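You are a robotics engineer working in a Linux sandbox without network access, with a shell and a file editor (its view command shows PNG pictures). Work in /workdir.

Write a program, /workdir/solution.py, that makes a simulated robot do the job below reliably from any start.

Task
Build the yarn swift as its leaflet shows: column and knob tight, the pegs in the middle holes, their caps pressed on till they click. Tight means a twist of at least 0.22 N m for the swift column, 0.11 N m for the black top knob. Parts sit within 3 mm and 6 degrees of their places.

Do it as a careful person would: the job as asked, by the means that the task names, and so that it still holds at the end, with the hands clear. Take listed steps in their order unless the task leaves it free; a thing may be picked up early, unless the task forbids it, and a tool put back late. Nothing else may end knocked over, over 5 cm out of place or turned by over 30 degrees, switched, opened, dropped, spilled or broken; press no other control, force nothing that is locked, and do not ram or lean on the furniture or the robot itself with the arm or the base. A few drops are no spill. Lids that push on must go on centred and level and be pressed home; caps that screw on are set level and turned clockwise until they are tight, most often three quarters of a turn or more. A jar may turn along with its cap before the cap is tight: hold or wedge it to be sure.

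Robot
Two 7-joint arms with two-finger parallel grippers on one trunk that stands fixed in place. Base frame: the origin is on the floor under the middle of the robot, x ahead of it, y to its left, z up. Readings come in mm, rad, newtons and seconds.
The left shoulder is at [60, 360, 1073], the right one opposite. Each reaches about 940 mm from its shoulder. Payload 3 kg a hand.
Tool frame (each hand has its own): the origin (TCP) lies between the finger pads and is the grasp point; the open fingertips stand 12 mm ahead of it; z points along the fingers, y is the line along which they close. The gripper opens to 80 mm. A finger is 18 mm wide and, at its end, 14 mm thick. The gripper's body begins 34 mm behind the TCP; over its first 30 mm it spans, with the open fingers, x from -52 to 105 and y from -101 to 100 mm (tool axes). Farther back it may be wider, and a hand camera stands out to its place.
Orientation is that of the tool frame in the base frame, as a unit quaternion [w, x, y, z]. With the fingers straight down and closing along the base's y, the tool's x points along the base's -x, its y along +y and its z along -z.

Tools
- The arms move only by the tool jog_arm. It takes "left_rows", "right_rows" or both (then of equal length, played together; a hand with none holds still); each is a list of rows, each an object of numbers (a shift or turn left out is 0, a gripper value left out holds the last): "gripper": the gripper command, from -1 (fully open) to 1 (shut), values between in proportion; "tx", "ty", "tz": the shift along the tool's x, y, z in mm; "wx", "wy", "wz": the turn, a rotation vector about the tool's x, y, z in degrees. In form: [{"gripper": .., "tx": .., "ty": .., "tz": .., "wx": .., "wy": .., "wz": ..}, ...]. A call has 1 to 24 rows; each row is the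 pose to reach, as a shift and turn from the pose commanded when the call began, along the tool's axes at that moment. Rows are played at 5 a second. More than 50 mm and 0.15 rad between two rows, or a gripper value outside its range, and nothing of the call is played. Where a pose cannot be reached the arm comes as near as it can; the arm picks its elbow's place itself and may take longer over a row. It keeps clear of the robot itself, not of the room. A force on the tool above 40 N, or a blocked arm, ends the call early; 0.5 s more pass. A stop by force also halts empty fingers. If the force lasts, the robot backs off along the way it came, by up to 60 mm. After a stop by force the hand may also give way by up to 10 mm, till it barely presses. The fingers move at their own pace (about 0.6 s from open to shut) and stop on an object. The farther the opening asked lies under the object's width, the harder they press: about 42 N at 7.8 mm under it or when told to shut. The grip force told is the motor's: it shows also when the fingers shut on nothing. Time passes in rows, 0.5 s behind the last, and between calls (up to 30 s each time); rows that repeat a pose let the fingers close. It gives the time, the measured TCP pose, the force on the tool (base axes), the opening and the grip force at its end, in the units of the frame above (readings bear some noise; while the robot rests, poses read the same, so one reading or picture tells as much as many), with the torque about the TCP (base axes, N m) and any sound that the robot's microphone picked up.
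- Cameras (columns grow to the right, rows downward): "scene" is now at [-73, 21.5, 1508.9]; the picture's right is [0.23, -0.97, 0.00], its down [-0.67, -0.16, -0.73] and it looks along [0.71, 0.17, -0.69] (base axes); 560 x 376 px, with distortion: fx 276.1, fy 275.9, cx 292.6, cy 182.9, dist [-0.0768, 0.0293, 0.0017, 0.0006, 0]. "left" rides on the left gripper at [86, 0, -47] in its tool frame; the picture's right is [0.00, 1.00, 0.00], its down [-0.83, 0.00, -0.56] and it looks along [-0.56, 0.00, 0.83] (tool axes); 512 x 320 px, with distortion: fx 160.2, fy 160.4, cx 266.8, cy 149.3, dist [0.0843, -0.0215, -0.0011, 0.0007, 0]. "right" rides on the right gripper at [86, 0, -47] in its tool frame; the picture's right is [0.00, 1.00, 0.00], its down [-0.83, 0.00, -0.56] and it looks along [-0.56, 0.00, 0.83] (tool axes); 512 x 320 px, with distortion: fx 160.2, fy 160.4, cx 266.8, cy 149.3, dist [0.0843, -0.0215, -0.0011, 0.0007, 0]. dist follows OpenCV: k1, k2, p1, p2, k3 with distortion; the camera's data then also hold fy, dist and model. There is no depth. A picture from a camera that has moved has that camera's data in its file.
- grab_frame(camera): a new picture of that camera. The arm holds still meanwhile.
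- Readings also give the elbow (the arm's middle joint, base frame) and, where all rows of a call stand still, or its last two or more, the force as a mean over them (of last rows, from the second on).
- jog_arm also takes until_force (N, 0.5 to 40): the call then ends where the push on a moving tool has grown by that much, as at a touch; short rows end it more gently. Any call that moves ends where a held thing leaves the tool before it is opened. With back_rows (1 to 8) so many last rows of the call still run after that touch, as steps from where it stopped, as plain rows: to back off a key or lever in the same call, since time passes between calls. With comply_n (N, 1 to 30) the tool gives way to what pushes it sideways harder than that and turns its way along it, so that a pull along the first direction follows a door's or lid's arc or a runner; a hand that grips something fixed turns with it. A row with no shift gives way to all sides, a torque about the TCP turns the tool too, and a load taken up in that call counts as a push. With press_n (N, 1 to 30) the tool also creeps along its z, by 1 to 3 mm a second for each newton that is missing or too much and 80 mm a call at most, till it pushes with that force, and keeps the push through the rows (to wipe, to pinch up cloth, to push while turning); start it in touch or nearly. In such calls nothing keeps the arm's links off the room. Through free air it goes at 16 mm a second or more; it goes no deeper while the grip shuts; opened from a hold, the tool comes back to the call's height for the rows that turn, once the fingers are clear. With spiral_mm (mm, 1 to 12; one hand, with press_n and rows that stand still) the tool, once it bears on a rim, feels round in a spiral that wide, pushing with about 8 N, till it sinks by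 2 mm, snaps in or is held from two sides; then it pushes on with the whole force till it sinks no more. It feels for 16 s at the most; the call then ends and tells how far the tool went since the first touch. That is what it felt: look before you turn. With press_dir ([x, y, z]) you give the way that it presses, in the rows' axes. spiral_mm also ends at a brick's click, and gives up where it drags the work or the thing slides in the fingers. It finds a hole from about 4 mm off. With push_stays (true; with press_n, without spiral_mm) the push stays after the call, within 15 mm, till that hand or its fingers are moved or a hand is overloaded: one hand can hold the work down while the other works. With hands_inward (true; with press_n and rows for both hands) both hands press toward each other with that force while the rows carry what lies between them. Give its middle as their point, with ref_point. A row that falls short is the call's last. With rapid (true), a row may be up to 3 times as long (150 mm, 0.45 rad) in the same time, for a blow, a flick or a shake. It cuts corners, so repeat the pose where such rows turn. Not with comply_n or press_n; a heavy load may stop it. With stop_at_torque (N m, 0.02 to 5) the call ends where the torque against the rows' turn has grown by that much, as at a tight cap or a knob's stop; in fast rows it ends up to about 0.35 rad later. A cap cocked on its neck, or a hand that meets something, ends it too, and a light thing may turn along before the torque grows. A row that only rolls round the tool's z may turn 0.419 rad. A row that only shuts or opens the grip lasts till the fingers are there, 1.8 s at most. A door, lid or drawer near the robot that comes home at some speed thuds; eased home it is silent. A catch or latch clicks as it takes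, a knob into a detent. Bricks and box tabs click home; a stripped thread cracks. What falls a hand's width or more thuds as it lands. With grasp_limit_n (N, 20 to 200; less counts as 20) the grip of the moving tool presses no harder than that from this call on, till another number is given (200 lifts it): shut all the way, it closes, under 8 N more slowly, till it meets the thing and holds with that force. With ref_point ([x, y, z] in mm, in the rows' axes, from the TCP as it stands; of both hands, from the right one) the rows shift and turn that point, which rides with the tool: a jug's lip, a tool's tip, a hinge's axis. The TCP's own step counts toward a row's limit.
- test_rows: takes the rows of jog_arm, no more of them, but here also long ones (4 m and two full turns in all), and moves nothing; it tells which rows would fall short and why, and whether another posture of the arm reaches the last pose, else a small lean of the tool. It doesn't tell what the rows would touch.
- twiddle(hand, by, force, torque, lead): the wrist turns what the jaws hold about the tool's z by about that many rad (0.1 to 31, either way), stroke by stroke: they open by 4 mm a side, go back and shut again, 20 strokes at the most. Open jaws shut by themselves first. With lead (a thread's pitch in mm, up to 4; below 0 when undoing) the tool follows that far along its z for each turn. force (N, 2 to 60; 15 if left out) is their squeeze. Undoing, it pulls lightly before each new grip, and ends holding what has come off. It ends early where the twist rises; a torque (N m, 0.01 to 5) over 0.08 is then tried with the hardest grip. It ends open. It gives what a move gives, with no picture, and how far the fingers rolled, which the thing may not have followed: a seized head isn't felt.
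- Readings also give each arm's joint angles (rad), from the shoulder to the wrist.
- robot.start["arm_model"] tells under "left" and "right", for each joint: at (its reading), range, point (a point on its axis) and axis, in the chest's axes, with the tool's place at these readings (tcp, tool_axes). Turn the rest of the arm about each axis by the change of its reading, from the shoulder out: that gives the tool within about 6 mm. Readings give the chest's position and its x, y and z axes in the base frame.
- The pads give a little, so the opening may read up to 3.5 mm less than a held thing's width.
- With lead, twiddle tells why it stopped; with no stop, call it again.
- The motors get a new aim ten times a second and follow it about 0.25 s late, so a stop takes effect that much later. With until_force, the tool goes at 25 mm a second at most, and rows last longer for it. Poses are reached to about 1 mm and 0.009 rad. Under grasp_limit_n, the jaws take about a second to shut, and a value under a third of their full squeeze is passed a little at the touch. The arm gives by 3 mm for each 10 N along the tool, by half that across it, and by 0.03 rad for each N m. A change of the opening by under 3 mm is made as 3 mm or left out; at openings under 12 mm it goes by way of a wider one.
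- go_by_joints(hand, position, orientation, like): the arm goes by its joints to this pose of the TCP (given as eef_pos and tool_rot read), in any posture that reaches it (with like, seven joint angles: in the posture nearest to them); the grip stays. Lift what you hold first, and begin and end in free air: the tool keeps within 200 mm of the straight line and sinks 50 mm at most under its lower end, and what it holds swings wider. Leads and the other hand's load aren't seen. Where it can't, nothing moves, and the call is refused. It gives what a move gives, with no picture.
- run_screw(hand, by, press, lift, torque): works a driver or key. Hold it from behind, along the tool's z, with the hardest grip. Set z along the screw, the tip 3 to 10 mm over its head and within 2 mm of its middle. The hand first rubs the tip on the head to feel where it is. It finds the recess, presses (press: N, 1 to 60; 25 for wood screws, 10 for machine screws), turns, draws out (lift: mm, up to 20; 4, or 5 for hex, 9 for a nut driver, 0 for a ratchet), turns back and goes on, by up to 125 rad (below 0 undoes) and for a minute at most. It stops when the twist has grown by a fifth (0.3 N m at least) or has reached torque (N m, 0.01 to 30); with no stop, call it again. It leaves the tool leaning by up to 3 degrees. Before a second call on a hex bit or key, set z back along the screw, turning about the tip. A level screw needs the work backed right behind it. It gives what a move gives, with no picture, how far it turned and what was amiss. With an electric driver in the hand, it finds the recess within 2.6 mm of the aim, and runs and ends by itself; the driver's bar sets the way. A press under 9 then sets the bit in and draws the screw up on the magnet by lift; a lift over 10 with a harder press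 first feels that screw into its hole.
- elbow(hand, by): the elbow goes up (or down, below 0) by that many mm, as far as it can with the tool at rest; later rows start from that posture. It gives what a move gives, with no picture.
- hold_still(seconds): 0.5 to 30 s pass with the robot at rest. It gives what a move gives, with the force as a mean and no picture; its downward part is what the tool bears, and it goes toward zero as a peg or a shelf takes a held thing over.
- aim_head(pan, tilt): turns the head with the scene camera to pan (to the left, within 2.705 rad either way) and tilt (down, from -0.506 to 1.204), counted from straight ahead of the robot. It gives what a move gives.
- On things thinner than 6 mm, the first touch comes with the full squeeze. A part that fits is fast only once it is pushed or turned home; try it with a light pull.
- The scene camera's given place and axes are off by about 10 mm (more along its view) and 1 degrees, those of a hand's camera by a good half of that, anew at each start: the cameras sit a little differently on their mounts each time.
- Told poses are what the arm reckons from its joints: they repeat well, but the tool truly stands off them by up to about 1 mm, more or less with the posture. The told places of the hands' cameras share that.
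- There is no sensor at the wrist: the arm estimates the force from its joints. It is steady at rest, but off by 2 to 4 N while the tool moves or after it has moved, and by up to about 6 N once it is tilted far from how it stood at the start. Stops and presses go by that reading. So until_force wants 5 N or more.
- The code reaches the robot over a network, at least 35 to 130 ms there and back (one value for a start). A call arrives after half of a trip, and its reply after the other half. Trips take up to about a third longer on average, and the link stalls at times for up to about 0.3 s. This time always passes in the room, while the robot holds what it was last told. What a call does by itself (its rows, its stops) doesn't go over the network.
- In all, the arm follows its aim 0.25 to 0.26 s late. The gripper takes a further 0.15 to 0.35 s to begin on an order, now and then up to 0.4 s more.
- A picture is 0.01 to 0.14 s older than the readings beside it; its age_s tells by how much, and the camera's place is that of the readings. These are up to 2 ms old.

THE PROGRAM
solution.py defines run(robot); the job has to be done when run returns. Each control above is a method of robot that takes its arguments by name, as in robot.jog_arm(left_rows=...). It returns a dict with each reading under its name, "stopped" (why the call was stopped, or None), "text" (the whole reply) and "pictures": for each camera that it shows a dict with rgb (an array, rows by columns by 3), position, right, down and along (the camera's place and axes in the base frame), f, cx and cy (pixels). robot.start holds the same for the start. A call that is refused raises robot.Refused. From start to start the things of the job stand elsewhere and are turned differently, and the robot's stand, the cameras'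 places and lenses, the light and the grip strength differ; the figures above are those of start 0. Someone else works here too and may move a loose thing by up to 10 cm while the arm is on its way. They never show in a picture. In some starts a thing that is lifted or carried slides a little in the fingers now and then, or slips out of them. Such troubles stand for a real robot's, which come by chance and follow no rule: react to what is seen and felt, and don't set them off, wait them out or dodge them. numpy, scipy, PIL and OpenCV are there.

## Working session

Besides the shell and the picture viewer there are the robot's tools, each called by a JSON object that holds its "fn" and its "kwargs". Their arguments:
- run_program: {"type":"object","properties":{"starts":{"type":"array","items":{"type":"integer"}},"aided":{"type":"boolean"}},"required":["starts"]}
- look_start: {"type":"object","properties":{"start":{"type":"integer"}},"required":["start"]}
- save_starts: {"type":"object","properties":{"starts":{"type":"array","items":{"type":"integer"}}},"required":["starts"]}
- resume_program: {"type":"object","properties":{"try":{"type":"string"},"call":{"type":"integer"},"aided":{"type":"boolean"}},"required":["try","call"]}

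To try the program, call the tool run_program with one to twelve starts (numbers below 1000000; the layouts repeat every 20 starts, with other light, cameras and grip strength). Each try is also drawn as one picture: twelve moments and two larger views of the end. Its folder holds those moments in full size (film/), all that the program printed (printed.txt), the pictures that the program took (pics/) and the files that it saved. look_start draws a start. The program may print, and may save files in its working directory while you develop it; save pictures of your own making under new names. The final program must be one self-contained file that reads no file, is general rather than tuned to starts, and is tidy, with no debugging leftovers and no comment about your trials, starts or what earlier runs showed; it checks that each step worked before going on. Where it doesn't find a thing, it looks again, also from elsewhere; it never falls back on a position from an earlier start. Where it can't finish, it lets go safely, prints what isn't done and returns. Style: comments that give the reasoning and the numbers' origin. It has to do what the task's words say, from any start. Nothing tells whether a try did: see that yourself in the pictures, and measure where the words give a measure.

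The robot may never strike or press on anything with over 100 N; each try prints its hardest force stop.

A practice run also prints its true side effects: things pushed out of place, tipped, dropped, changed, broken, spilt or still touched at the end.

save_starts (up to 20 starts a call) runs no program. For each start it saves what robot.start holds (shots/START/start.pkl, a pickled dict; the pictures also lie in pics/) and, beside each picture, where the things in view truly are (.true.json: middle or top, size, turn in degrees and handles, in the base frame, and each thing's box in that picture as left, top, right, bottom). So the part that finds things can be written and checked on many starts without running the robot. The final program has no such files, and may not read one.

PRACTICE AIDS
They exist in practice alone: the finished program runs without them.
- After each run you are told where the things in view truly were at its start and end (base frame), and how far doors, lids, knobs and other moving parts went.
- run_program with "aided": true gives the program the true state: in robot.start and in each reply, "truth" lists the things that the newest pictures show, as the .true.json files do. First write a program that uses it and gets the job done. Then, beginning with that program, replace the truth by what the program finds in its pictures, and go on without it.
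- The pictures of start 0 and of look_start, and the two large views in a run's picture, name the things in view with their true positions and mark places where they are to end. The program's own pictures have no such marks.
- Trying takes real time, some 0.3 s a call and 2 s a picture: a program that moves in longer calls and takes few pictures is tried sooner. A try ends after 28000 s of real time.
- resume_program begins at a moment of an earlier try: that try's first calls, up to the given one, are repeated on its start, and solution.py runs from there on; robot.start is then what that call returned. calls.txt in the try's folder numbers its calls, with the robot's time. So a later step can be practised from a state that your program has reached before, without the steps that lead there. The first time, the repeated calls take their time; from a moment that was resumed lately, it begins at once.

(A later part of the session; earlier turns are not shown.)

```bash
cd /workdir; ls src dev; wc -l src/*.py; cat solution.py
```

```text
dev:
__pycache__
build.sh
cal.pkl
cal0.py
cal6.pkl
col.pkl
cols.pkl
corners.pkl
corners.py
drive.py
ed.py
ev.pkl
far.py
held.pkl
lay.py
lay0.pkl
lay1.pkl
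lay10.pkl
lay11.pkl
lay12.pkl
lay13.pkl
lay14.pkl
lay15.pkl
lay16.pkl
lay17.pkl
lay18.pkl
lay19.pkl
lay2.pkl
lay3.pkl
lay4.pkl
lay5.pkl
lay6.pkl
lay7.pkl
lay8.pkl
lay9.pkl
lint.py
loads.pkl
logv.py
m2.py
m3.py
meas.py
mk_held.py
mont.py
nb.py
nb2.py
o.sh
pl.sh
plan_all.py
reach.py
rec.py
sol.py
src_035
sum.sh
t.py
t1.py
t2.py
t3.py
t4.py
t5.py
t6.py
t7.py
t_all.py
t_b2.py
t_bench.py
t_cal.py
t_col.py
t_col2.py
t_col3.py
t_col4.py
t_dbg.py
t_far.py
t_far2.py
t_find.py
t_h2.py
t_h3.py
t_h3f.py
t_h4.py
t_h5.py
t_h6.py
t_held.py
t_hold.py
t_ld.py
t_lean.py
t_loads.py
t_nb.py
t_pg.py
t_plan.py
t_prof.py
t_room.py
t_run.py
t_sv.py
t_table.py
t_why.py
truth.py
v0.py
vt.py
x2.py
xlib.py

src:
a_head.py
b_parts.py
c_view.py
d_fit.py
e_table.py
f_find.py
g_arm.py
h_room.py
i_plan.py
j_swift.py
k_survey.py
l_skills.py
m_build.py
n_run.py
   108 src/a_head.py
   182 src/b_parts.py
   134 src/c_view.py
   190 src/d_fit.py
    58 src/e_table.py
   197 src/f_find.py
   241 src/g_arm.py
   180 src/h_room.py
   409 src/i_plan.py
   109 src/j_swift.py
   169 src/k_survey.py
   263 src/l_skills.py
   232 src/m_build.py
   194 src/n_run.py
  2666 total
import sys
sys.path.insert(0,'/workdir/dev')
from drive import drive
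def run(robot): drive(robot, verb=('fit','feel','elbow'))
```

```bash
cd /workdir; cat src/a_head.py src/b_parts.py src/i_plan.py
```

```text
"""Builds the yarn swift in the order of its leaflet.

Lengths are in mm and angles in rad.  A pose is a 4x4 matrix in the robot's base frame.
"""
import copy
import functools
import itertools
import math
from dataclasses import dataclass, field, replace

import cv2
import numpy as np
from numpy.linalg import inv
from scipy.spatial.distance import cdist
from scipy.spatial.transform import Rotation

HANDS = ("left", "right")
UP = np.array([0.0, 0.0, 1.0])
DEG = math.pi / 180

# The bench, measured in rectified pictures.  Its frame has the origin at the front right
# corner of the top, x toward the wall and y to the left.
TABLE_Z = 745.0
TABLE_DEPTH, TABLE_WIDTH = 500.0, 670.0
LEAFLET_X, LEAFLET_Y = 371.0, (139.0, 561.0)    # the foot of the leaflet, which leans back


class Trouble(Exception):
    """A step did not work out; the message says what was seen or felt."""


# ---------------------------------------------------------------------------- geometry

def dot(a, b):
    return np.einsum("...i,...i->...", a, b)[..., None]


def cross(a, b):
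    """As np.cross, but far quicker on small arrays."""
    return a[..., [1, 2, 0]] * b[..., [2, 0, 1]] - a[..., [2, 0, 1]] * b[..., [1, 2, 0]]


def unit(v):
    return v / (np.sqrt(dot(v, v)) + 1e-12)


def heading(angle):
    return np.array([math.cos(angle), math.sin(angle), 0.0])


def wrap(angle, period=2 * math.pi):
    return (angle + period / 2) % period - period / 2


def rot(vector):
    """Rotation matrix of a rotation vector."""
    return cv2.Rodrigues(np.asarray(vector, float))[0]


def rotvec(matrix):
    return Rotation.from_matrix(matrix[:3, :3]).as_rotvec()


def pose(position=(0, 0, 0), rotation=None):
    m = np.eye(4)
    m[:3, 3] = position
    if rotation is not None:
        m[:3, :3] = rotation
    return m


def flat(x, y, yaw=0.0, z=TABLE_Z):
    """Pose of something that stands upright."""
    return pose((x, y, z), rot(UP * yaw))


def apply(m, points):
    return np.asarray(points, float) @ m[:3, :3].T + m[:3, 3]


def box_points(xs, ys, zs):
    return np.array(list(itertools.product(xs, ys, zs)), float)


def shifted(m, shift):
    return pose(shift) @ m


def raised(m, height):
    return shifted(m, UP * height)


def swung(m, centre, angle):
    """A pose after a turn about the vertical through a point."""
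    return pose(centre, rot(UP * angle)) @ pose(-centre) @ m


def yaw_of(m):
    return math.atan2(-m[0, 1], m[1, 1])


def tilt_of(m):
    return math.acos(np.clip(m[2, 2], -1, 1))


def apart(a, b):
    """Level distance between two poses."""
    return float(np.linalg.norm(a[:2, 3] - b[:2, 3]))


# ---------------------------------------------------------------------------- the parts

class Shape:
    """Samples of a part's edges, to be matched with pictures, and the solids that it is made
    of.  The origin lies under its middle; a bar runs along x."""

    def __init__(self):
        self.rows, self.solids = [], []

    def edges(self, points, tangents, first, second, marked=False, coloured=True):
        """Samples between two faces with these normals.  They show where one face is turned
        away; `marked` ones, such as the rim of a dark hole, show anyway."""
        # Corners are rounded off, and at the bottom they also fade into the part's shadow.
        bevel = -0.35 if marked else np.where(points[..., 2:] == 0, 0.8, 0.2)
        points = points - bevel * unit(first + second)
        columns = np.broadcast_arrays(points, tangents, first, second, [marked, coloured, 0.0])
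        self.rows.append(np.stack(columns, -2).reshape(-1, 5, 3))
        table = np.concatenate(self.rows)
        self.points, self.tangents, self.first, self.second = table[:, :4].transpose(1, 0, 2)
        self.marked, self.coloured = table[:, 4, :2].T > 0

    def lathe(self, profile, x=0.0, coloured=True):
        """Adds an upright round piece from its (radius, height) profile, bottom first."""
        turn = np.arange(32) * math.pi / 16
        out, before, after = (np.array([heading(a + d) for a in turn])
                              for d in (0, -math.pi / 32, math.pi / 32))
        around, centre = np.cross(UP, out), np.array([x, 0.0, 0.0])
        profile = np.array([(0, profile[0][1]), *profile, (0, profile[-1][1])], float)
        ways = unit(np.diff(profile, axis=0))
        for k in range(1, len(ways)):
            (r, z), (end_r, end_z), (a, b), (c, d) = *profile[k:k + 2], *ways[k - 1:k + 1]
            if a * d - b * c > 0:
                self.edges(centre + r * out + z * UP, around, b * out - a * UP, d * out - c * UP,
                           coloured=coloured)
            if end_z > z:
                for along in spaced(end_z - z, 2.5):
                    self.edges(centre + (r + along * c / d) * out + (z + along) * UP,
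                               c * out + d * UP, d * before - c * UP, d * after - c * UP,
                               coloured=coloured)
                r = (r + end_r) / 2
                self.solids.append((centre + (-r, -r, z), centre + (r, r, end_z), True))
        return self

    def bar(self, length, width, height, notch=0.0):
        """Adds a bar with a half-deep notch that wide, on top or (below 0) underneath."""
        end, side, gap = length / 2, width / 2, abs(notch) / 2
        outline = [(-end, 0), (end, 0), (end, height), (-end, height)]
        if notch:
            level = height if notch > 0 else 0
            cut = [(gap, level), (gap, height / 2), (-gap, height / 2), (-gap, level)]
            outline = (outline[:3] + cut + outline[3:] if notch > 0
                       else outline[:1] + cut[::-1] + outline[1:])
            floor = height / 2 * (notch < 0)
            self.solids.append(((-gap, -side, floor), (gap, side, floor + height / 2), False))
        self.solids += [((-end, -side, 0), (-gap, side, height), False),
                        ((gap, -side, 0), (end, side, height), False)]
        corners, y = np.insert(np.array(outline, float), 1, 0, axis=1), np.array([0, 1.0, 0])
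        steps = np.roll(corners, -1, 0) - corners
        normals = np.cross(unit(steps), -y)
        for k, corner in enumerate(corners):
            if np.dot(steps[k], normals[k - 1]) < 0:
                self.edges(corner + np.outer(spaced(width, 4) - side, y), y, normals[k - 1],
                           normals[k])
            line = corner + np.outer(spaced(np.linalg.norm(steps[k]), 6), unit(steps[k]))
            for sign in (1, -1):
                self.edges(line + sign * side * y, unit(steps[k]), sign * y, normals[k])
        return self

    def holes(self, radius, height, *places):
        out = np.array([heading(a) for a in np.arange(12) * math.pi / 6])
        for x in places:
            self.edges((x, 0, height) + radius * out, np.cross(UP, out), UP if height else -UP,
                       -out, marked=True)
        return self

    def rim(self, *corners):
        """Adds the edges of a level top, clockwise from corner to corner."""
        corners = np.insert(np.array(corners, float), 2, 0, axis=1)
        for corner, step in zip(corners, np.diff(corners, axis=0)):
            line = corner + np.outer(spaced(np.linalg.norm(step), 8), unit(step))
            self.edges(line, unit(step), UP, np.cross(UP, unit(step)), marked=True)
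        return self


def spaced(length, step):
    count = max(1, round(length / step))
    return (np.arange(count) + 0.5) * length / count


@dataclass(eq=False)
class Kind:
    name: str
    shape: Shape
    colour: str
    size: tuple          # length, width, height
    grip_height: float   # of the TCP over the part's bottom
    grip_width: float

    @property
    def is_bar(self):
        return self.size[0] > 100

    @property
    def band(self):
        """From which height to which the fingers close on a round part."""
        return next((low[2], high[2]) for low, high, _ in self.shape.solids
                    if abs(high[0] - low[0] - self.grip_width) < 0.5)


# Sizes were measured in calibrated close pictures.  The fingertips stand 12 ahead of the TCP,
# so a grip height of 12.7 takes a flat part with the tips just off the table.  The bars that
# lap over another one are held high, since the tips come down on that other bar.
HOLE_PLACES = [side * x for x in (85, 115, 145) for side in (1, -1)]
PEG_CIRCLE, RACK_PITCH = 115.0, 42.0
RACK_HOLES = RACK_PITCH * np.array([-1.5, -0.5, 0.5, 1.5])
STUDDED_FOOT = Kind("studded foot", Shape().bar(240, 36, 22, 37).lathe([(4, 11), (4, 34)],
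                                                                       coloured=False),
                    "orange", (240, 36, 22), 15, 36)
CROSS_FOOT = Kind("cross foot", Shape().bar(240, 36, 22, -37).holes(4.5, 22, 0),
                  "orange", (240, 36, 22), 25, 36)
COLUMN = Kind("column", Shape().lathe([(17, 0), (17, 12), (13, 22), (13, 28), (17, 37), (17, 40)])
              .lathe([(5, 40), (5, 71), (3, 71), (3, 80)], coloured=False),
              "brown", (34, 34, 80), 58, 10)
RING = Kind("white ring", Shape().lathe([(16, 0), (16, 6)]).holes(5.4, 6, 0),
            "white", (32, 32, 6), 12.7, 32)
PALE_ARM = Kind("pale arm", Shape().bar(320, 26, 20, 26.8).holes(4.4, 20, *HOLE_PLACES)
                .holes(5.4, 10, 0), "pale", (320, 26, 20), 12.7, 26)
DARK_ARM = Kind("dark arm", Shape().bar(320, 26, 20, -26.8).holes(4.4, 20, *HOLE_PLACES)
                .holes(5.4, 20, 0), "brown", (320, 26, 20), 22, 26)
WASHER = Kind("brass washer", Shape().lathe([(12, 0), (12, 4)]).holes(5.4, 4, 0),
              "brass", (24, 24, 4), 12.5, 24)
KNOB = Kind("black knob", Shape().lathe([(11.6, 0), (11.6, 10), (16, 14), (16, 23), (13.3, 25)]),
            "black", (32, 32, 25), 22, 32)
PEG = Kind("peg", Shape().lathe([(4, 0), (4, 11.8), (7.1, 11.8), (7.1, 72.7), (4, 72.7), (4, 80)]),
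           "pale", (14, 14, 80), 57, 14)
CAP = Kind("green cap", Shape().lathe([(11.4, 0), (12, 3), (12, 12), (10.2, 16), (7.9, 18)])
           .holes(4.1, 0, 0), "green", (24, 24, 18), 13, 24)
RACK = Kind("peg rack", Shape().bar(168, 30, 18), "orange", (168, 30, 18), 0, 0)
LEAFLET = Kind("leaflet", Shape().bar(4, 422, 308), None, (4, 422, 308), 0, 0)
BENCH = Kind("bench", Shape().rim((450, 0), (0, 0), (0, TABLE_WIDTH), (450, TABLE_WIDTH)),
             None, (TABLE_DEPTH, TABLE_WIDTH, 0), 0, 0)


@dataclass(eq=False)
class Thing:
    kind: Kind
    pose: np.ndarray
    present: bool = True    # False for a seat that is still empty

    @property
    def place(self):
        return self.pose[:3, 3]

    @property
    def middle(self):
        return apply(self.pose, (0, 0, self.kind.size[2] / 2))

    @property
    def top(self):
        return apply(self.pose, self.kind.shape.points)[:, 2].max()

    @property
    def racked(self):
        return self.kind is PEG and 3 < self.place[2] - TABLE_Z < 9 and tilt_of(self.pose) < 0.3

    @property
    def fallen(self):
        """Whether a loose part lies otherwise than upright on the bench or in the rack."""
        return not self.racked and (tilt_of(self.pose) > 2 * DEG or self.place[2] > TABLE_Z + 2)


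@functools.cache
def ground(kind, margin, height=0.0, step=10.0):
    """Points all over a part's underside, widened by a margin and raised to a height."""
    length, width, _ = kind.size
    x, y = (np.linspace(-s / 2, s / 2, math.ceil(s / step) + 1) for s in (length, width))
    points = box_points(x, y, [0])
    if not kind.is_bar:
        points *= (width / 2 / np.maximum(np.linalg.norm(points, axis=1), width / 2))[:, None]
    return points * (1 + 2 * margin / np.array([length, width, 1])) + height * UP


# ---------------------------------------------------------------------------- planning

# The leaflet's steps, with each part's seats in the studded foot's frame.  The heights follow
# from the parts: feet 22, column 40, ring 6, arms 20; the knob stops on the spindle's shoulder.
QUARTERS = [k * math.pi / 2 for k in range(4)]
SEATS = {STUDDED_FOOT: [flat(0, 0, 0, 0)], CROSS_FOOT: [flat(0, 0, math.pi / 2, 0)],
         COLUMN: [flat(0, 0, 0, 22)], RING: [flat(0, 0, 0, 62)], PALE_ARM: [flat(0, 0, 0, 68)],
         DARK_ARM: [flat(0, 0, math.pi / 2, 68)], WASHER: [flat(0, 0, 0, 88)],
         KNOB: [flat(0, 0, 0, 93)],
         PEG: [flat(*PEG_CIRCLE * heading(a)[:2], a, 76) for a in QUARTERS],
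         CAP: [flat(*PEG_CIRCLE * heading(a)[:2], a, 148) for a in QUARTERS]}
ORDER = list(SEATS)
YAWS = np.arange(24) * 15 * DEG
TURNS = np.array([flat(0, 0, yaw, 0) for yaw in YAWS])
TILTS = (0, -8, -13, -18, -23, -30, -37, -43, 10, 18, 25, 31, 37, 43, 47, 51)    # degrees
DRAG_LEANS = ((0, 0), (-20, 0), (20, 0), (35, 0), (0, 12), (0, -12))    # tilt and roll in degrees
SPOTS = box_points(range(30, 360, 20), range(30, 650, 20), [0])


@functools.cache
def grips(kind):
    """Upright tool poses that hold a part fit for mounting, in the part's frame."""
    return TURNS[::12 if kind.is_bar else 1] @ tool_pose((0, 0, kind.grip_height), 0)


def leaning_grip(kind, tilt, stretch):
    """A grip on a round part by a hand that leans, to reach farther or to clear something.  The
    part stays 4.5 inside the pads' edges; with `stretch` it is as far out as that allows."""
    c, s = math.cos(tilt), abs(math.sin(tilt))
    height = max(kind.grip_height, 12 * c + 9 * s + 0.5)
    top = kind.band[1]
    # These count outward from the fingertip's lowest corner.
    middle, least = 9 * c - 12 * s, 4.5 * (1 - s)
    most = min(18 * c - 4.5, (top - 4 - (height - 12 * c - 9 * s)) * c / (s + 1e-6))
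    out = max(least, most if stretch else min(middle, most))
    return tool_pose(((out - middle) * (1 if tilt > 0 else -1), 0, height), 0, tilt)


@functools.cache
def moving_grips(kind):
    """Ways to take a part just to move it: (how, tool poses in its frame, their costs)."""
    if not kind.is_bar:
        styles = [(leaning_grip(kind, tilt * DEG, stretch), abs(tilt) + 25 * stretch)
                  for tilt in TILTS for stretch in (False, True)]
        turns = np.array([flat(0, 0, yaw, 0) for yaw in np.arange(0, 360, 3) * DEG])
        return [("carry", *zip(*[(turns @ grip, cost) for grip, cost in styles]))]
    # Where the hand has no room at a bar's middle, it takes it farther out or leaning, with the
    # fingertips 10 under its top.  The bar would swing in such a grip, so it is dragged.
    end, drags = kind.size[0] / 2 - 6, []
    for x, (tilt, roll) in itertools.product(np.linspace(-end, end, 21), DRAG_LEANS):
        tips = tool_pose((x, 0, kind.size[2] - 10 + 9 * abs(math.sin(tilt * DEG))), 0, tilt * DEG)
        drags.append((tips @ pose(rotation=rot((roll * DEG, 0, 0))) @ pose((0, 0, -12)),
                      40 + abs(x) / 3 + abs(tilt) + 5 * abs(roll)))
    return [("carry", [TURNS[::12] @ tool_pose((0, 0, 13), 0)], [0]),
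            ("drag", *zip(*[(TURNS[::12] @ grip, cost) for grip, cost in drags]))]


def rescuing_grips(thing):
    """Ways to take a fallen part: tool poses in its frame, their costs, and the part's poses over
    its new place when it is let go."""
< truncated lines 353-425 >
...  else:
            plan.loose.append(move.target)
        return plan

    def things_at(self, kind):
        """What else stands there at a kind's turn; of pegs and caps, any may be the last."""
        step, many = ORDER.index(kind), len(SEATS[kind]) > 1
        return (self.fixed + [seat for seat in self.seats if ORDER.index(seat.kind) < step + many]
                + [thing for thing in self.loose if ORDER.index(thing.kind) > step - many])

    def placings(self, seat, room):
        """For each hand that can work at a seat, the tool's pose there."""
        kind = seat.kind
        if kind.is_bar:
            wings = ground(kind, 6, 1)
            if room.riding(seat.pose[None], wings[np.abs(wings[:, 0]) > 34], 1)[0] < 0:
                return {}
        poses = raised(seat.pose, 14 if kind in (CROSS_FOOT, DARK_ARM) else 3) @ grips(kind)
        # The camera judges sideways offsets best, and along the arms the fingers can feel.
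        askew = 4 * np.abs(TURNS[:, 1, 0]) if kind in (PEG, CAP) else 0.0
        ends = {hand: room.best(hand, poses, opening_for(kind, self.bench), askew)
                for hand in self.hands}
        return {hand: end for hand, end in ends.items() if end is not None}

    def in_the_way(self, kind, poses, margin):
        """Where a part would lie on the ground of feet that are laid before its turn."""
        feet = [seat for seat in self.seats if seat.kind in ORDER[:min(2, ORDER.index(kind))]]
        return Room(self.bench, feet).riding(poses, ground(kind, margin, 1), 1) < 0

    def mounts(self, kind, things):
        """Moves that mount as many parts of a kind as possible, each on a seat of its own."""
        room, opening = Room(self.bench, self.things_at(kind)), opening_for(kind, self.bench)
        seats = [(seat, self.placings(seat, room)) for seat in self.seats if seat.kind is kind]
        covered = self.in_the_way(kind, np.array([thing.pose for thing in things]), 5)
        options = []
        for thing, is_covered in zip(things, covered):
            poses = level_frame(thing, kind.grip_height) @ grips(kind)
            starts = {hand: room.best(hand, poses, opening)
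                      for hand in self.hands if not (is_covered or thing.fallen)}
            options.append([[Move(hand, thing, seat, opening, starts[hand], end, "mount")
                             for hand, end in ends.items() if starts.get(hand) is not None]
                            for seat, ends in seats])
        return max(([row[k][0] for row, k in zip(options, order) if row[k]]
                    for order in itertools.permutations(range(len(seats)), len(things))), key=len)

    def ready(self):
        """The mounting moves that will be possible as things lie now."""
        moves = []
        for kind in ORDER:
            things = [thing for thing in self.loose if thing.kind is kind]
            key = frozenset([*self.things_at(kind), *things, len(things)])
            if things and key not in self.known:
                self.known[key] = self.mounts(kind, things)
            moves += self.known[key] if things else []
        return moves

    def waiting(self):
        ready = {move.thing for move in self.ready()}
        return sorted((thing for thing in self.loose if thing not in ready),
                      key=lambda thing: ORDER.index(thing.kind))

    def holds(self, thing, others):
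        """The best ways for each hand to move a thing from among others, as (cost, move without
        its end), and the room that they fit in.  The margin is given up if need be."""
        ways = ([("carry", *rescuing_grips(thing))] if thing.fallen else
                [(*way, [np.eye(4)] * len(way[1])) for way in moving_grips(thing.kind)])
        for bench in (self.bench, self.bench.tight):
            room, found = Room(bench, [other for other in others if other is not thing]), []
            opening = opening_for(thing.kind, bench)
            for hand, (how, styles, costs, releases) in itertools.product(self.hands, ways):
                poses = (thing.pose @ np.array(styles)).reshape(-1, 4, 4)
                good = room.usable(hand, poses, opening, 2 * bench.margin).reshape(len(styles), -1)
                cost = np.array(costs)[:, None] + 5 * cramped(good, 5 * (not thing.kind.is_bar))
                cost = np.where(good, cost, np.inf).ravel()
                for k in np.argsort(cost)[:4 if how == "drag" or thing.fallen else 1]:
                    if cost[k] < np.inf:
                        found.append((cost[k], Move(hand, thing, None, opening, poses[k].copy(),
                                                    None, how, releases[k // good.shape[1]])))
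            if found:
                break
        return found, room

    def spot_costs(self, thing, poses, room):
        """How bad each place is for a thing: far, cramped, in the way or useless at its turn."""
        kind = thing.kind
        cost = np.linalg.norm(poses[:, :3, 3] - thing.place, axis=1) / 4
        for margin, penalty in ((5, np.inf), (14, 60), (24, 30)):
            points, live = ground(kind, margin, 1), np.isfinite(cost)
            cost[live] += np.where((room.riding(poses[live], points, 1) < 0)
                                   | ~on_bench(self.bench, poses[live], points), penalty, 0)
        live = np.isfinite(cost)
        later = Room(self.bench, [other for other in self.things_at(kind) if other is not thing])
        taken = [move.target for move in self.ready() if move.thing is not thing]
        seats = [seat for seat in self.seats if seat.kind is kind and seat not in taken]
        tools = (poses[live, None] @ grips(kind)).reshape(-1, 4, 4)
        ways = sum((later.clear(hand, tools, opening_for(kind, self.bench) + 4, 15.0)
                    for hand in {hand for seat in seats for hand in self.placings(seat, later)}),
                   np.zeros(len(tools))).reshape(-1, len(grips(kind))).mean(1)
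        cost[live] += (np.where(ways > 0, 150 * np.maximum(0.3 - ways, 0), 500)
                       + 700 * self.in_the_way(kind, poses[live], 12))
        return cost

    def relays(self, thing, spacing):
        """Moves of a thing to free places that lie that far apart, the most promising first."""
        kind = thing.kind
        holds, room = self.holds(thing, self.fixed + self.loose)
        if not holds:
            return
        places = apply(self.bench.frame, SPOTS).repeat(len(YAWS), 0)
        turns = np.tile(wrap(YAWS), len(SPOTS))

        def on_the_way(chosen, share):
            poses = np.tile(np.eye(4), (len(places[chosen]), 1, 1))
            yaws = yaw_of(thing.pose) + share * turns[chosen]
            poses[:, :3, :3] = Rotation.from_rotvec(np.outer(yaws, UP)).as_matrix()
            poses[:, :3, 3] = thing.place + share * (places[chosen] - thing.place)
            return poses

        poses = on_the_way(slice(None), 1.0)
        alike = poses.reshape(len(SPOTS), -1, 4, 4)[:, :12 if kind.is_bar else 1]
        cost = self.spot_costs(thing, alike.reshape(-1, 4, 4), room).reshape(len(SPOTS), -1)
        cost = np.tile(cost, len(YAWS) // cost.shape[1]).ravel()
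        costs, held = [], [move.release @ inv(thing.pose) @ move.start for _, move in holds]
        for (extra, move), grip in zip(holds, held):
            hand, dragged = move.hand, move.how == "drag"
            good = np.isfinite(cost) & (np.abs(turns) < (1.6 if dragged else 4))
            good[good] = room.usable(hand, poses[good] @ grip, move.opening, 10.0)
            for share in np.arange(0.06, 1, 0.06) if dragged else ():
                way = on_the_way(good, share)
                good[good] = (room.clear(hand, way @ grip, move.opening, 0.0)
                              & (room.riding(way, ground(kind, 0, 1), 0) > 0))
            costs.append(np.where(good, cost + extra + (10 + 30 * dragged) * np.abs(turns), np.inf))
        costs = np.array(costs)
        while np.isfinite(costs.min()):
            k, place = np.unravel_index(costs.argmin(), costs.shape)
            yield replace(holds[k][1], target=Thing(kind, poses[place].copy()),
                          end=poses[place] @ held[k])
            costs[:, np.linalg.norm(places - places[place], axis=1) < spacing] = np.inf

    def allows(self, move, thing):
        """Whether a move can be made with that thing standing by."""
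        room, way = Room(self.bench.tight, [thing]), move.way()
        return (room.clear(move.hand, way @ inv(way[0]) @ move.start, move.opening + 4, 0.0).all()
                and room.riding(way, ground(move.thing.kind, 4, 1), 0).min() > 0)

    def improves(self, move, by=1):
        return len(self.after(move).waiting()) <= len(self.waiting()) - by

    def remedy(self, thing):
        """Moves of a thing, one or else two, after which fewer parts wait."""
        for move in itertools.islice(self.relays(thing, 50), 3):
            if self.improves(move):
                return [move]
        for move in itertools.islice(self.relays(thing, 80), 3):
            plan = self.after(move)
            for second in itertools.islice(plan.relays(move.target, 50), 1):
                if len(plan.after(second).waiting()) < len(self.waiting()):
                    return [move, second]
        return []

    def without(self, things):
        plan = copy.copy(self)
        plan.loose = [thing for thing in self.loose if thing not in things]
        return plan

    def ways_for(self, thing):
        """The moves that make a thing ready: none if it is, None if there are none."""
        return [] if thing not in self.waiting() else self.remedy(thing) or None

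    def make_room(self, thing):
        """A move of one of the parts that keep a thing waiting.  They are found by taking all
        others off in thought and putting back each one that still leaves a way."""
        blockers = sorted((t for t in self.loose if t is not thing and not t.racked),
                          key=lambda other: -apart(other.pose, thing.pose))
        moves = self.without(blockers).ways_for(thing)
        if moves is None:
            return None
        for other in list(blockers):
            plan = self.without([t for t in blockers if t is not other])
            still = all(self.allows(move, other) for move in moves) and plan.serves(moves, thing)
            again = moves if still else plan.ways_for(thing)
            if again is not None:
                moves = again
                blockers.remove(other)
        for other in reversed(blockers):
            rest = [t for t in blockers if t is not other]
            for move in itertools.islice(self.relays(other, 45), 25):
                if (all(self.allows(later, move.target) for later in moves)
                        and self.after(move).without(rest).serves(moves, thing)
                        and self.improves(move, 0)):
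                    return move
        return None

    def serves(self, moves, thing):
        """Whether a thing is ready after these moves of it."""
        plan = functools.reduce(Plan.after, moves, self)
        return (moves[-1].target if moves else thing) not in plan.waiting()

    def next_move(self):
        waiting = self.waiting()
        mount = next((move for move in self.ready() if move.thing.kind is self.seats[0].kind), None)
        hops = []
        for thing in waiting:
            moves = [] if thing.racked else self.remedy(thing)
            if len(moves) == 1 or moves and thing.fallen:
                return moves[0]
            hops.append(moves)
        # The others may go on waiting, as the bench empties, unless this step builds over them.
        for thing, moves in zip(waiting, hops):
            if mount is None or not self.holds(thing, self.fixed + [mount.target])[0]:
                move = moves[0] if moves else self.make_room(thing)
                if move:
                    return move
        return mount

    def rehearse(self, most):
        """The moves to the end, if it takes no more than that many besides mounting."""
        plan, moves = self, []
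        while plan.loose:
            move = plan.next_move()
            if move is None or sum(m.how != "mount" for m in moves + [move]) > most:
                return None
            moves.append(move)
            plan = plan.after(move)
        return moves


def seats_at(site):
    return [Thing(kind, site @ seat, False) for kind in ORDER for seat in SEATS[kind]]


def choose_site(bench, hands, fixed, loose):
    """Where to build: the place from which the job can be rehearsed in the fewest moves."""
    foot = next(thing for thing in loose if thing.kind is STUDDED_FOOT)
    grid = itertools.product(range(105, 250, 15), range(200, 540, 20), YAWS[:12])
    sites = np.array([foot.pose] + [bench.frame @ flat(x, y, yaw, 0) for x, y, yaw in grid])
    pegs = [thing for thing in loose if thing.kind is PEG]
    room = Room(bench, fixed + pegs)
    feet = [apply(SEATS[kind][0], ground(kind, 8, 1)) for kind in (STUDDED_FOOT, CROSS_FOOT)]
    arms = np.vstack([apply(SEATS[kind][0], ground(kind, 10)) for kind in (PALE_ARM, DARK_ARM)])
    sites = sites[on_bench(bench, sites, np.vstack(feet))
                  & (room.riding(sites, np.vstack([*feet, arms]), 1) > 0)]

    def reach(hand, places):
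        return hand.posture(np.array([tool_pose(m[:3, 3], 0) for m in places])).slack

    # Each peg needs a hand that reaches both it and a hole.
    can = sum((reach(hand, [raised(peg.pose, 57) for peg in pegs]) > 4)[:, None, None]
              & np.array([reach(hand, sites @ raised(seat, 57)) > 8 for seat in SEATS[PEG]])
              for hand in hands)
    matched = np.any([can[range(4), order].all(0) for order in itertools.permutations(range(4))], 0)
    sites = sites[matched & (reach(hands[0], sites) > 30)]
    # A first, rough count of the parts that would be built over.
    cost = np.linalg.norm(sites[:, :3, 3] - foot.place, axis=1) / 1000
    for thing in loose:
        step = ORDER.index(thing.kind)
        if thing.kind not in (STUDDED_FOOT, PEG):
            over = np.vstack([*feet[:step], *[arms * (1, 1, 0) + UP] * (step > 5)])
            cost += (Room(bench, [thing]).riding(sites, over, 1) < 0) * (1 + thing.kind.is_bar)
    plans = []
    for site in sites[np.argsort(cost)]:
        if len(plans) < 30 and all(apart(site, other) > 35 or abs(yaw_of(inv(other) @ site)) > 0.4
                                   for other, _ in plans):
            plans.append((site, Plan(bench, hands, fixed, loose, seats_at(site))))
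    if not plans:
        raise Trouble("there is no place to build within reach of the pegs")
    plans.sort(key=lambda item: len(item[1].waiting()))
    best, most = None, 12
    for count, (site, plan) in enumerate(plans):
        if best is not None and (len(plan.waiting()) > most or count > 5):
            break
        moves = plan.rehearse(most)
        if moves:
            best, most = site, len(moves) - len(loose) - 1
    return plans[0][0] if best is None else best
```

```bash
cd /workdir; sed -n 55,140p src/i_plan.py; cat src/n_run.py
```

```text
                      40 + abs(x) / 3 + abs(tilt) + 5 * abs(roll)))
    return [("carry", [TURNS[::12] @ tool_pose((0, 0, 13), 0)], [0]),
            ("drag", *zip(*[(TURNS[::12] @ grip, cost) for grip, cost in drags]))]


def rescuing_grips(thing):
    """Ways to take a fallen part: tool poses in its frame, their costs, and the part's poses over
    its new place when it is let go."""
    kind, lean = thing.kind, tilt_of(thing.pose)
    if kind.is_bar:
        # Up to 80 off its middle, the pads still hold a bar against its own weight.
        places = list(itertools.product(range(-80, 81, 10), (13, 19, 24), (0, -15, 15, 30)))
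        return ([TURNS[::12] @ tool_pose((x, 0, z), 0, tilt * DEG) for x, z, tilt in places],
                [abs(x) + z + abs(tilt) for x, z, tilt in places], [np.eye(4)] * len(places))
    if lean < 45 * DEG:
        _, styles, costs = moving_grips(kind)[0]
        return styles, costs, [np.eye(4)] * len(costs)
    # A tumbled part is taken with the hand tilted one way and let go with it tilted the other.
    # That stands a tall part up.  Close to the bench the hand has only some 60 degrees of tilt;
    # a low part rights itself from there, or drops on its side if it was upside down.
    waist = pose((0, 0, np.clip(kind.grip_height, kind.band[0] + 4, kind.band[1] - 4)))
    height, found = (resting(kind, lean) @ waist)[2, 3], []
    for tilt, turn in itertools.product(np.multiply(TILTS, DEG),
                                        range(24) if lean == math.pi else (0, 12)):
        corner = np.array([-9 * np.sign(tilt), 0, 12])    # the fingertip's lowest one
        share = max(1 + (height - 1) / apply(tool_pose((0, 0, 0), 0, tilt), corner)[2], 0)
        inner = wrap(tilt + (lean if turn == 12 else -lean))
        grip = waist @ tool_pose((0, 0, 0), YAWS[turn], inner) @ pose(-share * corner)
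        last = np.clip(inner, *np.multiply((-45, 80) if kind.size[2] > 50 else (-15, 47), DEG))
        release = resting(kind, last - inner) @ flat(0, 0, -YAWS[turn], 0)
        tips = apply(release @ grip, finger_points(kind.grip_width))[:, 2].min()
        found.append((grip[None], 3 * abs(last - inner) / DEG + abs(tilt) / DEG,
                      raised(release, max(1 - tips, 0))))
    return zip(*found)


def on_bench(bench, poses, points):
    spread = (inv(bench.frame) @ poses)[:, :2] @ np.insert(points, 3, 1, axis=1).T
    return (spread.min((1, 2)) > 0) & (spread[:, 1].max(1) < TABLE_WIDTH)


def opening_for(kind, bench):
    return kind.grip_width + 8 + 3 * bench.margin


@dataclass
class Move:
    hand: Hand
    thing: Thing
    target: Thing        # the same part where it is to go
    opening: float
    start: np.ndarray    # the tool's pose at either end
    end: np.ndarray
    how: str             # "mount", "carry" or "drag"
    release: np.ndarray = field(default_factory=lambda: np.eye(4))    # the part over its target

    def way(self):
        """Poses of the part wherever the move has it down on the bench."""
        start, end = self.thing.pose, self.target.pose
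        turn = wrap(yaw_of(end) - yaw_of(start))
        return np.array([shifted(swung(start, start[:3, 3], f * turn), f * (end - start)[:3, 3])
                         for f in np.linspace(0, 1, 18 if self.how == "drag" else 2)])


class Plan:
    """Decides what to do next.  The bench is crowded and partly beyond an upright hand's reach,
    so it looks ahead to each part's turn; a part that couldn't be mounted from where it lies
    is first moved to where it can."""

    def __init__(self, bench, hands, fixed, loose, seats):
        self.bench, self.hands = bench, hands
        self.fixed, self.loose, self.seats = fixed, loose, seats
        self.known = {}    # mounting moves, by what stands on the bench

    def after(self, move):
        plan = copy.copy(self)
        plan.loose = [thing for thing in self.loose if thing is not move.thing]
        if move.how == "mount":
            plan.fixed = self.fixed + [move.target]
            plan.seats = [seat for seat in self.seats if seat is not move.target]
        else:
            plan.loose.append(move.target)
        return plan

    def things_at(self, kind):
        """What else stands there at a kind's turn; of pegs and caps, any may be the last."""


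# ---------------------------------------------------------------------------- the whole job

MOST_STEPS, MOST_TROUBLES = 120, 14    # a job that goes smoothly takes about 30 steps


class Builder(Fitter):
    """Decides on each next step, and takes stock anew after any trouble."""

    def __init__(self, robot):
        super().__init__(robot)
        self.move = None         # the one under way
        self.unsure = False      # whether things may no longer be where they are thought to be
        self.straightened = []   # pegs, once for each time
        self.done = False

    def prepare(self):
        self.survey()
        rack = [thing for thing in self.things if thing.kind is RACK]
        loose = [thing for thing in self.things if thing.kind is not RACK]
        self.swift = Swift(choose_site(self.bench, self.hands, rack, loose))

    def next_move(self):
        self.swift.settle()
        loose, seats = self.loose(), self.swift.empty_seats()
        if all(thing.kind is not seats[0].kind for thing in loose):
            raise Trouble(f"the {seats[0].kind.name} is nowhere to be seen")
        fixed = [thing for thing in self.things if thing not in loose]
        for _ in range(2):
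            move = Plan(self.bench, self.hands, fixed, loose, seats).next_move()
            if move:
                return move
            for hand in self.hands:
                hand.mishaps.clear()
        raise Trouble(f"no hand can get the {seats[0].kind.name} to its seat")

    def make(self, move):
        self.move = move
        try:
            {"mount": self.mount, "carry": self.carry, "drag": self.drag}[move.how](move)
        except Changed:
            pass
        except Trouble:
            move.hand.mishaps += [move.start, move.end]
            raise

    def straighten(self, pegs):
        """Puts one of these pegs down for setting straight, unless that was done thrice."""
        peg = min(pegs, key=self.straightened.count, default=None)
        if peg is not None and self.straightened.count(peg) < 3:
            self.straightened.append(peg)
            self.unfinished.append(peg)

    def inspect(self):
        """The last look, from all round."""
        swift = self.swift
        self.refit_swift(self.look_near(swift.foot.place), *swift.outermost())
        pegs = [part for part in swift.parts if part.kind is PEG]
        self.straighten(swift.leaning or pegs * (abs(swift.askew()) > 3.5 * DEG))
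        self.done = not self.unfinished

    def free_hand(self):
        """Puts back what the hand still holds, and lifts it clear of whatever has happened."""
        hand, move = self.busy, self.move
        if hand is None:
            return
        if hand.error(hand.aim) > 15:
            hand.aim = hand.pose.copy()
        if hand.keeps_load():
            hand.retreat(40)
            self.set_down(replace(move, target=move.thing, end=move.start, release=np.eye(4)), True)
        else:
            self.forgotten += [move.thing] if hand.load else []
            hand.load = None
            hand.grip(min(hand.opening + 10, 80))
        hand.retreat(max(TABLE_Z + 200 - hand.aim[2, 3], 0))

    def check_swift(self, views):
        swift, foot = self.swift, self.swift.foot
        swift.fit(views, self.scene())
        if Evidence(views, foot, self.scene()).denies() and len(swift.built()) > 1:
            starts = [swift.poses_if(foot, guess.pose @ turn) for turn in TURNS[:7:6]
                      for guess in guesses(views, self.bench, STUDDED_FOOT, 3)]
            best_fit(views, [swift.parts], self.scene(), LYING_FLAT, [FROM_AFAR], [{}, *starts])
            swift.fit(views, self.scene())
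        for part in swift.outermost():
            if Evidence(views, part, self.scene()).denies():
                self.forget(part)

    def seek(self, views, kind):
        """Searches for a part that may lie anyhow, and looks closely at the likeliest place."""
        empty = self.swift.empty_seats()
        seats = [seat for seat in empty if seat.kind is kind is empty[0].kind is not STUDDED_FOOT]
        hints = [raised(seat.pose, height) for seat in seats for height in (0, *ENTRIES[kind])]
        hints += [thing.pose for thing in self.forgotten if thing.kind is kind]
        guess, _ = find_fallen(views, self.bench, kind, self.scene(), hints)
        if guess is None:
            return
        self.things.append(guess)    # the hand has to keep clear of it meanwhile
        try:
            views += self.look_near(guess.middle)
        finally:
            self.things.remove(guess)
        thing, evidence = find_fallen(views, self.bench, kind, self.scene(), hints + [guess.pose])
        if evidence.score < 0.25 or evidence.seen < 12:
            return
        for seat in seats:
            off = inv(seat.pose) @ thing.pose
            height = max(ENTRIES[kind][1], 0) + (7.5 if kind is PEG else 2.5)
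            if math.hypot(*off[:2, 3]) < 4 and -3 < off[2, 3] < height and tilt_of(off) < 0.35:
                if kind is PALE_ARM:
                    put(self.swift.poses_if(seat, seat.pose @ flat(0, 0, yaw_of(off), 0)))
                seat.present = True
                self.things.append(seat)
                self.unfinished += [seat] * (seat not in self.unfinished)
                return
        if not thing.racked:
            tidy_pose(thing)
            nudge(nearest_views(views, thing), thing, self.scene())
        self.things.append(thing)

    def take_stock(self):
        """Looks the bench over, and searches for whatever isn't where it was."""
        views = [view for hand in self.busy_first() for view in self.overview(hand)]
        if self.swift.built():
            self.check_swift(views)
        for thing in self.loose():
            evidence = self.fit_loose(nearest_views(views, thing), thing, [FROM_NEAR])
            if evidence.seen > 8 and evidence.score < 0.2:
                self.forget(thing)
        for more in self.more_views():
            views += more
            for kind in self.missing(KIT):
                self.seek(views, kind)
            if not self.missing(KIT):
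                break
        self.forgotten = []

    def step(self):
        if self.unsure or self.forgotten:
            self.free_hand()
            if self.swift:
                self.take_stock()
            self.unsure = False
        elif self.swift is None:
            self.prepare()
        elif self.unfinished:
            self.finish(self.unfinished[0])
        elif self.swift.empty_seats():
            self.make(self.next_move())
            self.straighten(self.swift.leaning)
        else:
            self.inspect()

    def build(self):
        troubles = 0
        for _ in range(MOST_STEPS):
            try:
                self.step()
            except (Trouble, self.robot.Refused) as trouble:
                print(f"Trouble: {trouble}.")
                troubles, self.unsure = troubles + 1, True
            if self.done or troubles > MOST_TROUBLES:
                return

    def leave(self):
        """Takes the hands away, empty."""
        try:
            if not self.done:
                self.free_hand()
            self.park(self.busy and self.unseen_room())
        except (Trouble, self.robot.Refused) as trouble:
            print(f"The hand could not be taken all the way back: {trouble}.")

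    def report(self):
        if self.swift is None:
            return "Not done: the swift wasn't begun."
        swift = self.swift
        faults = [f"the {part.kind.name} isn't on" for part in swift.empty_seats()]
        faults += [f"the {part.kind.name} isn't home" for part in self.unfinished]
        faults += ["a peg leans"] * len(swift.leaning)
        if self.done and not faults:
            return "The yarn swift is built."
        return "Not done: " + ("; ".join(faults) or "the last check") + "."


def run(robot):
    builder = Builder(robot)
    try:
        builder.build()
    finally:
        builder.leave()
        print(builder.report())
```

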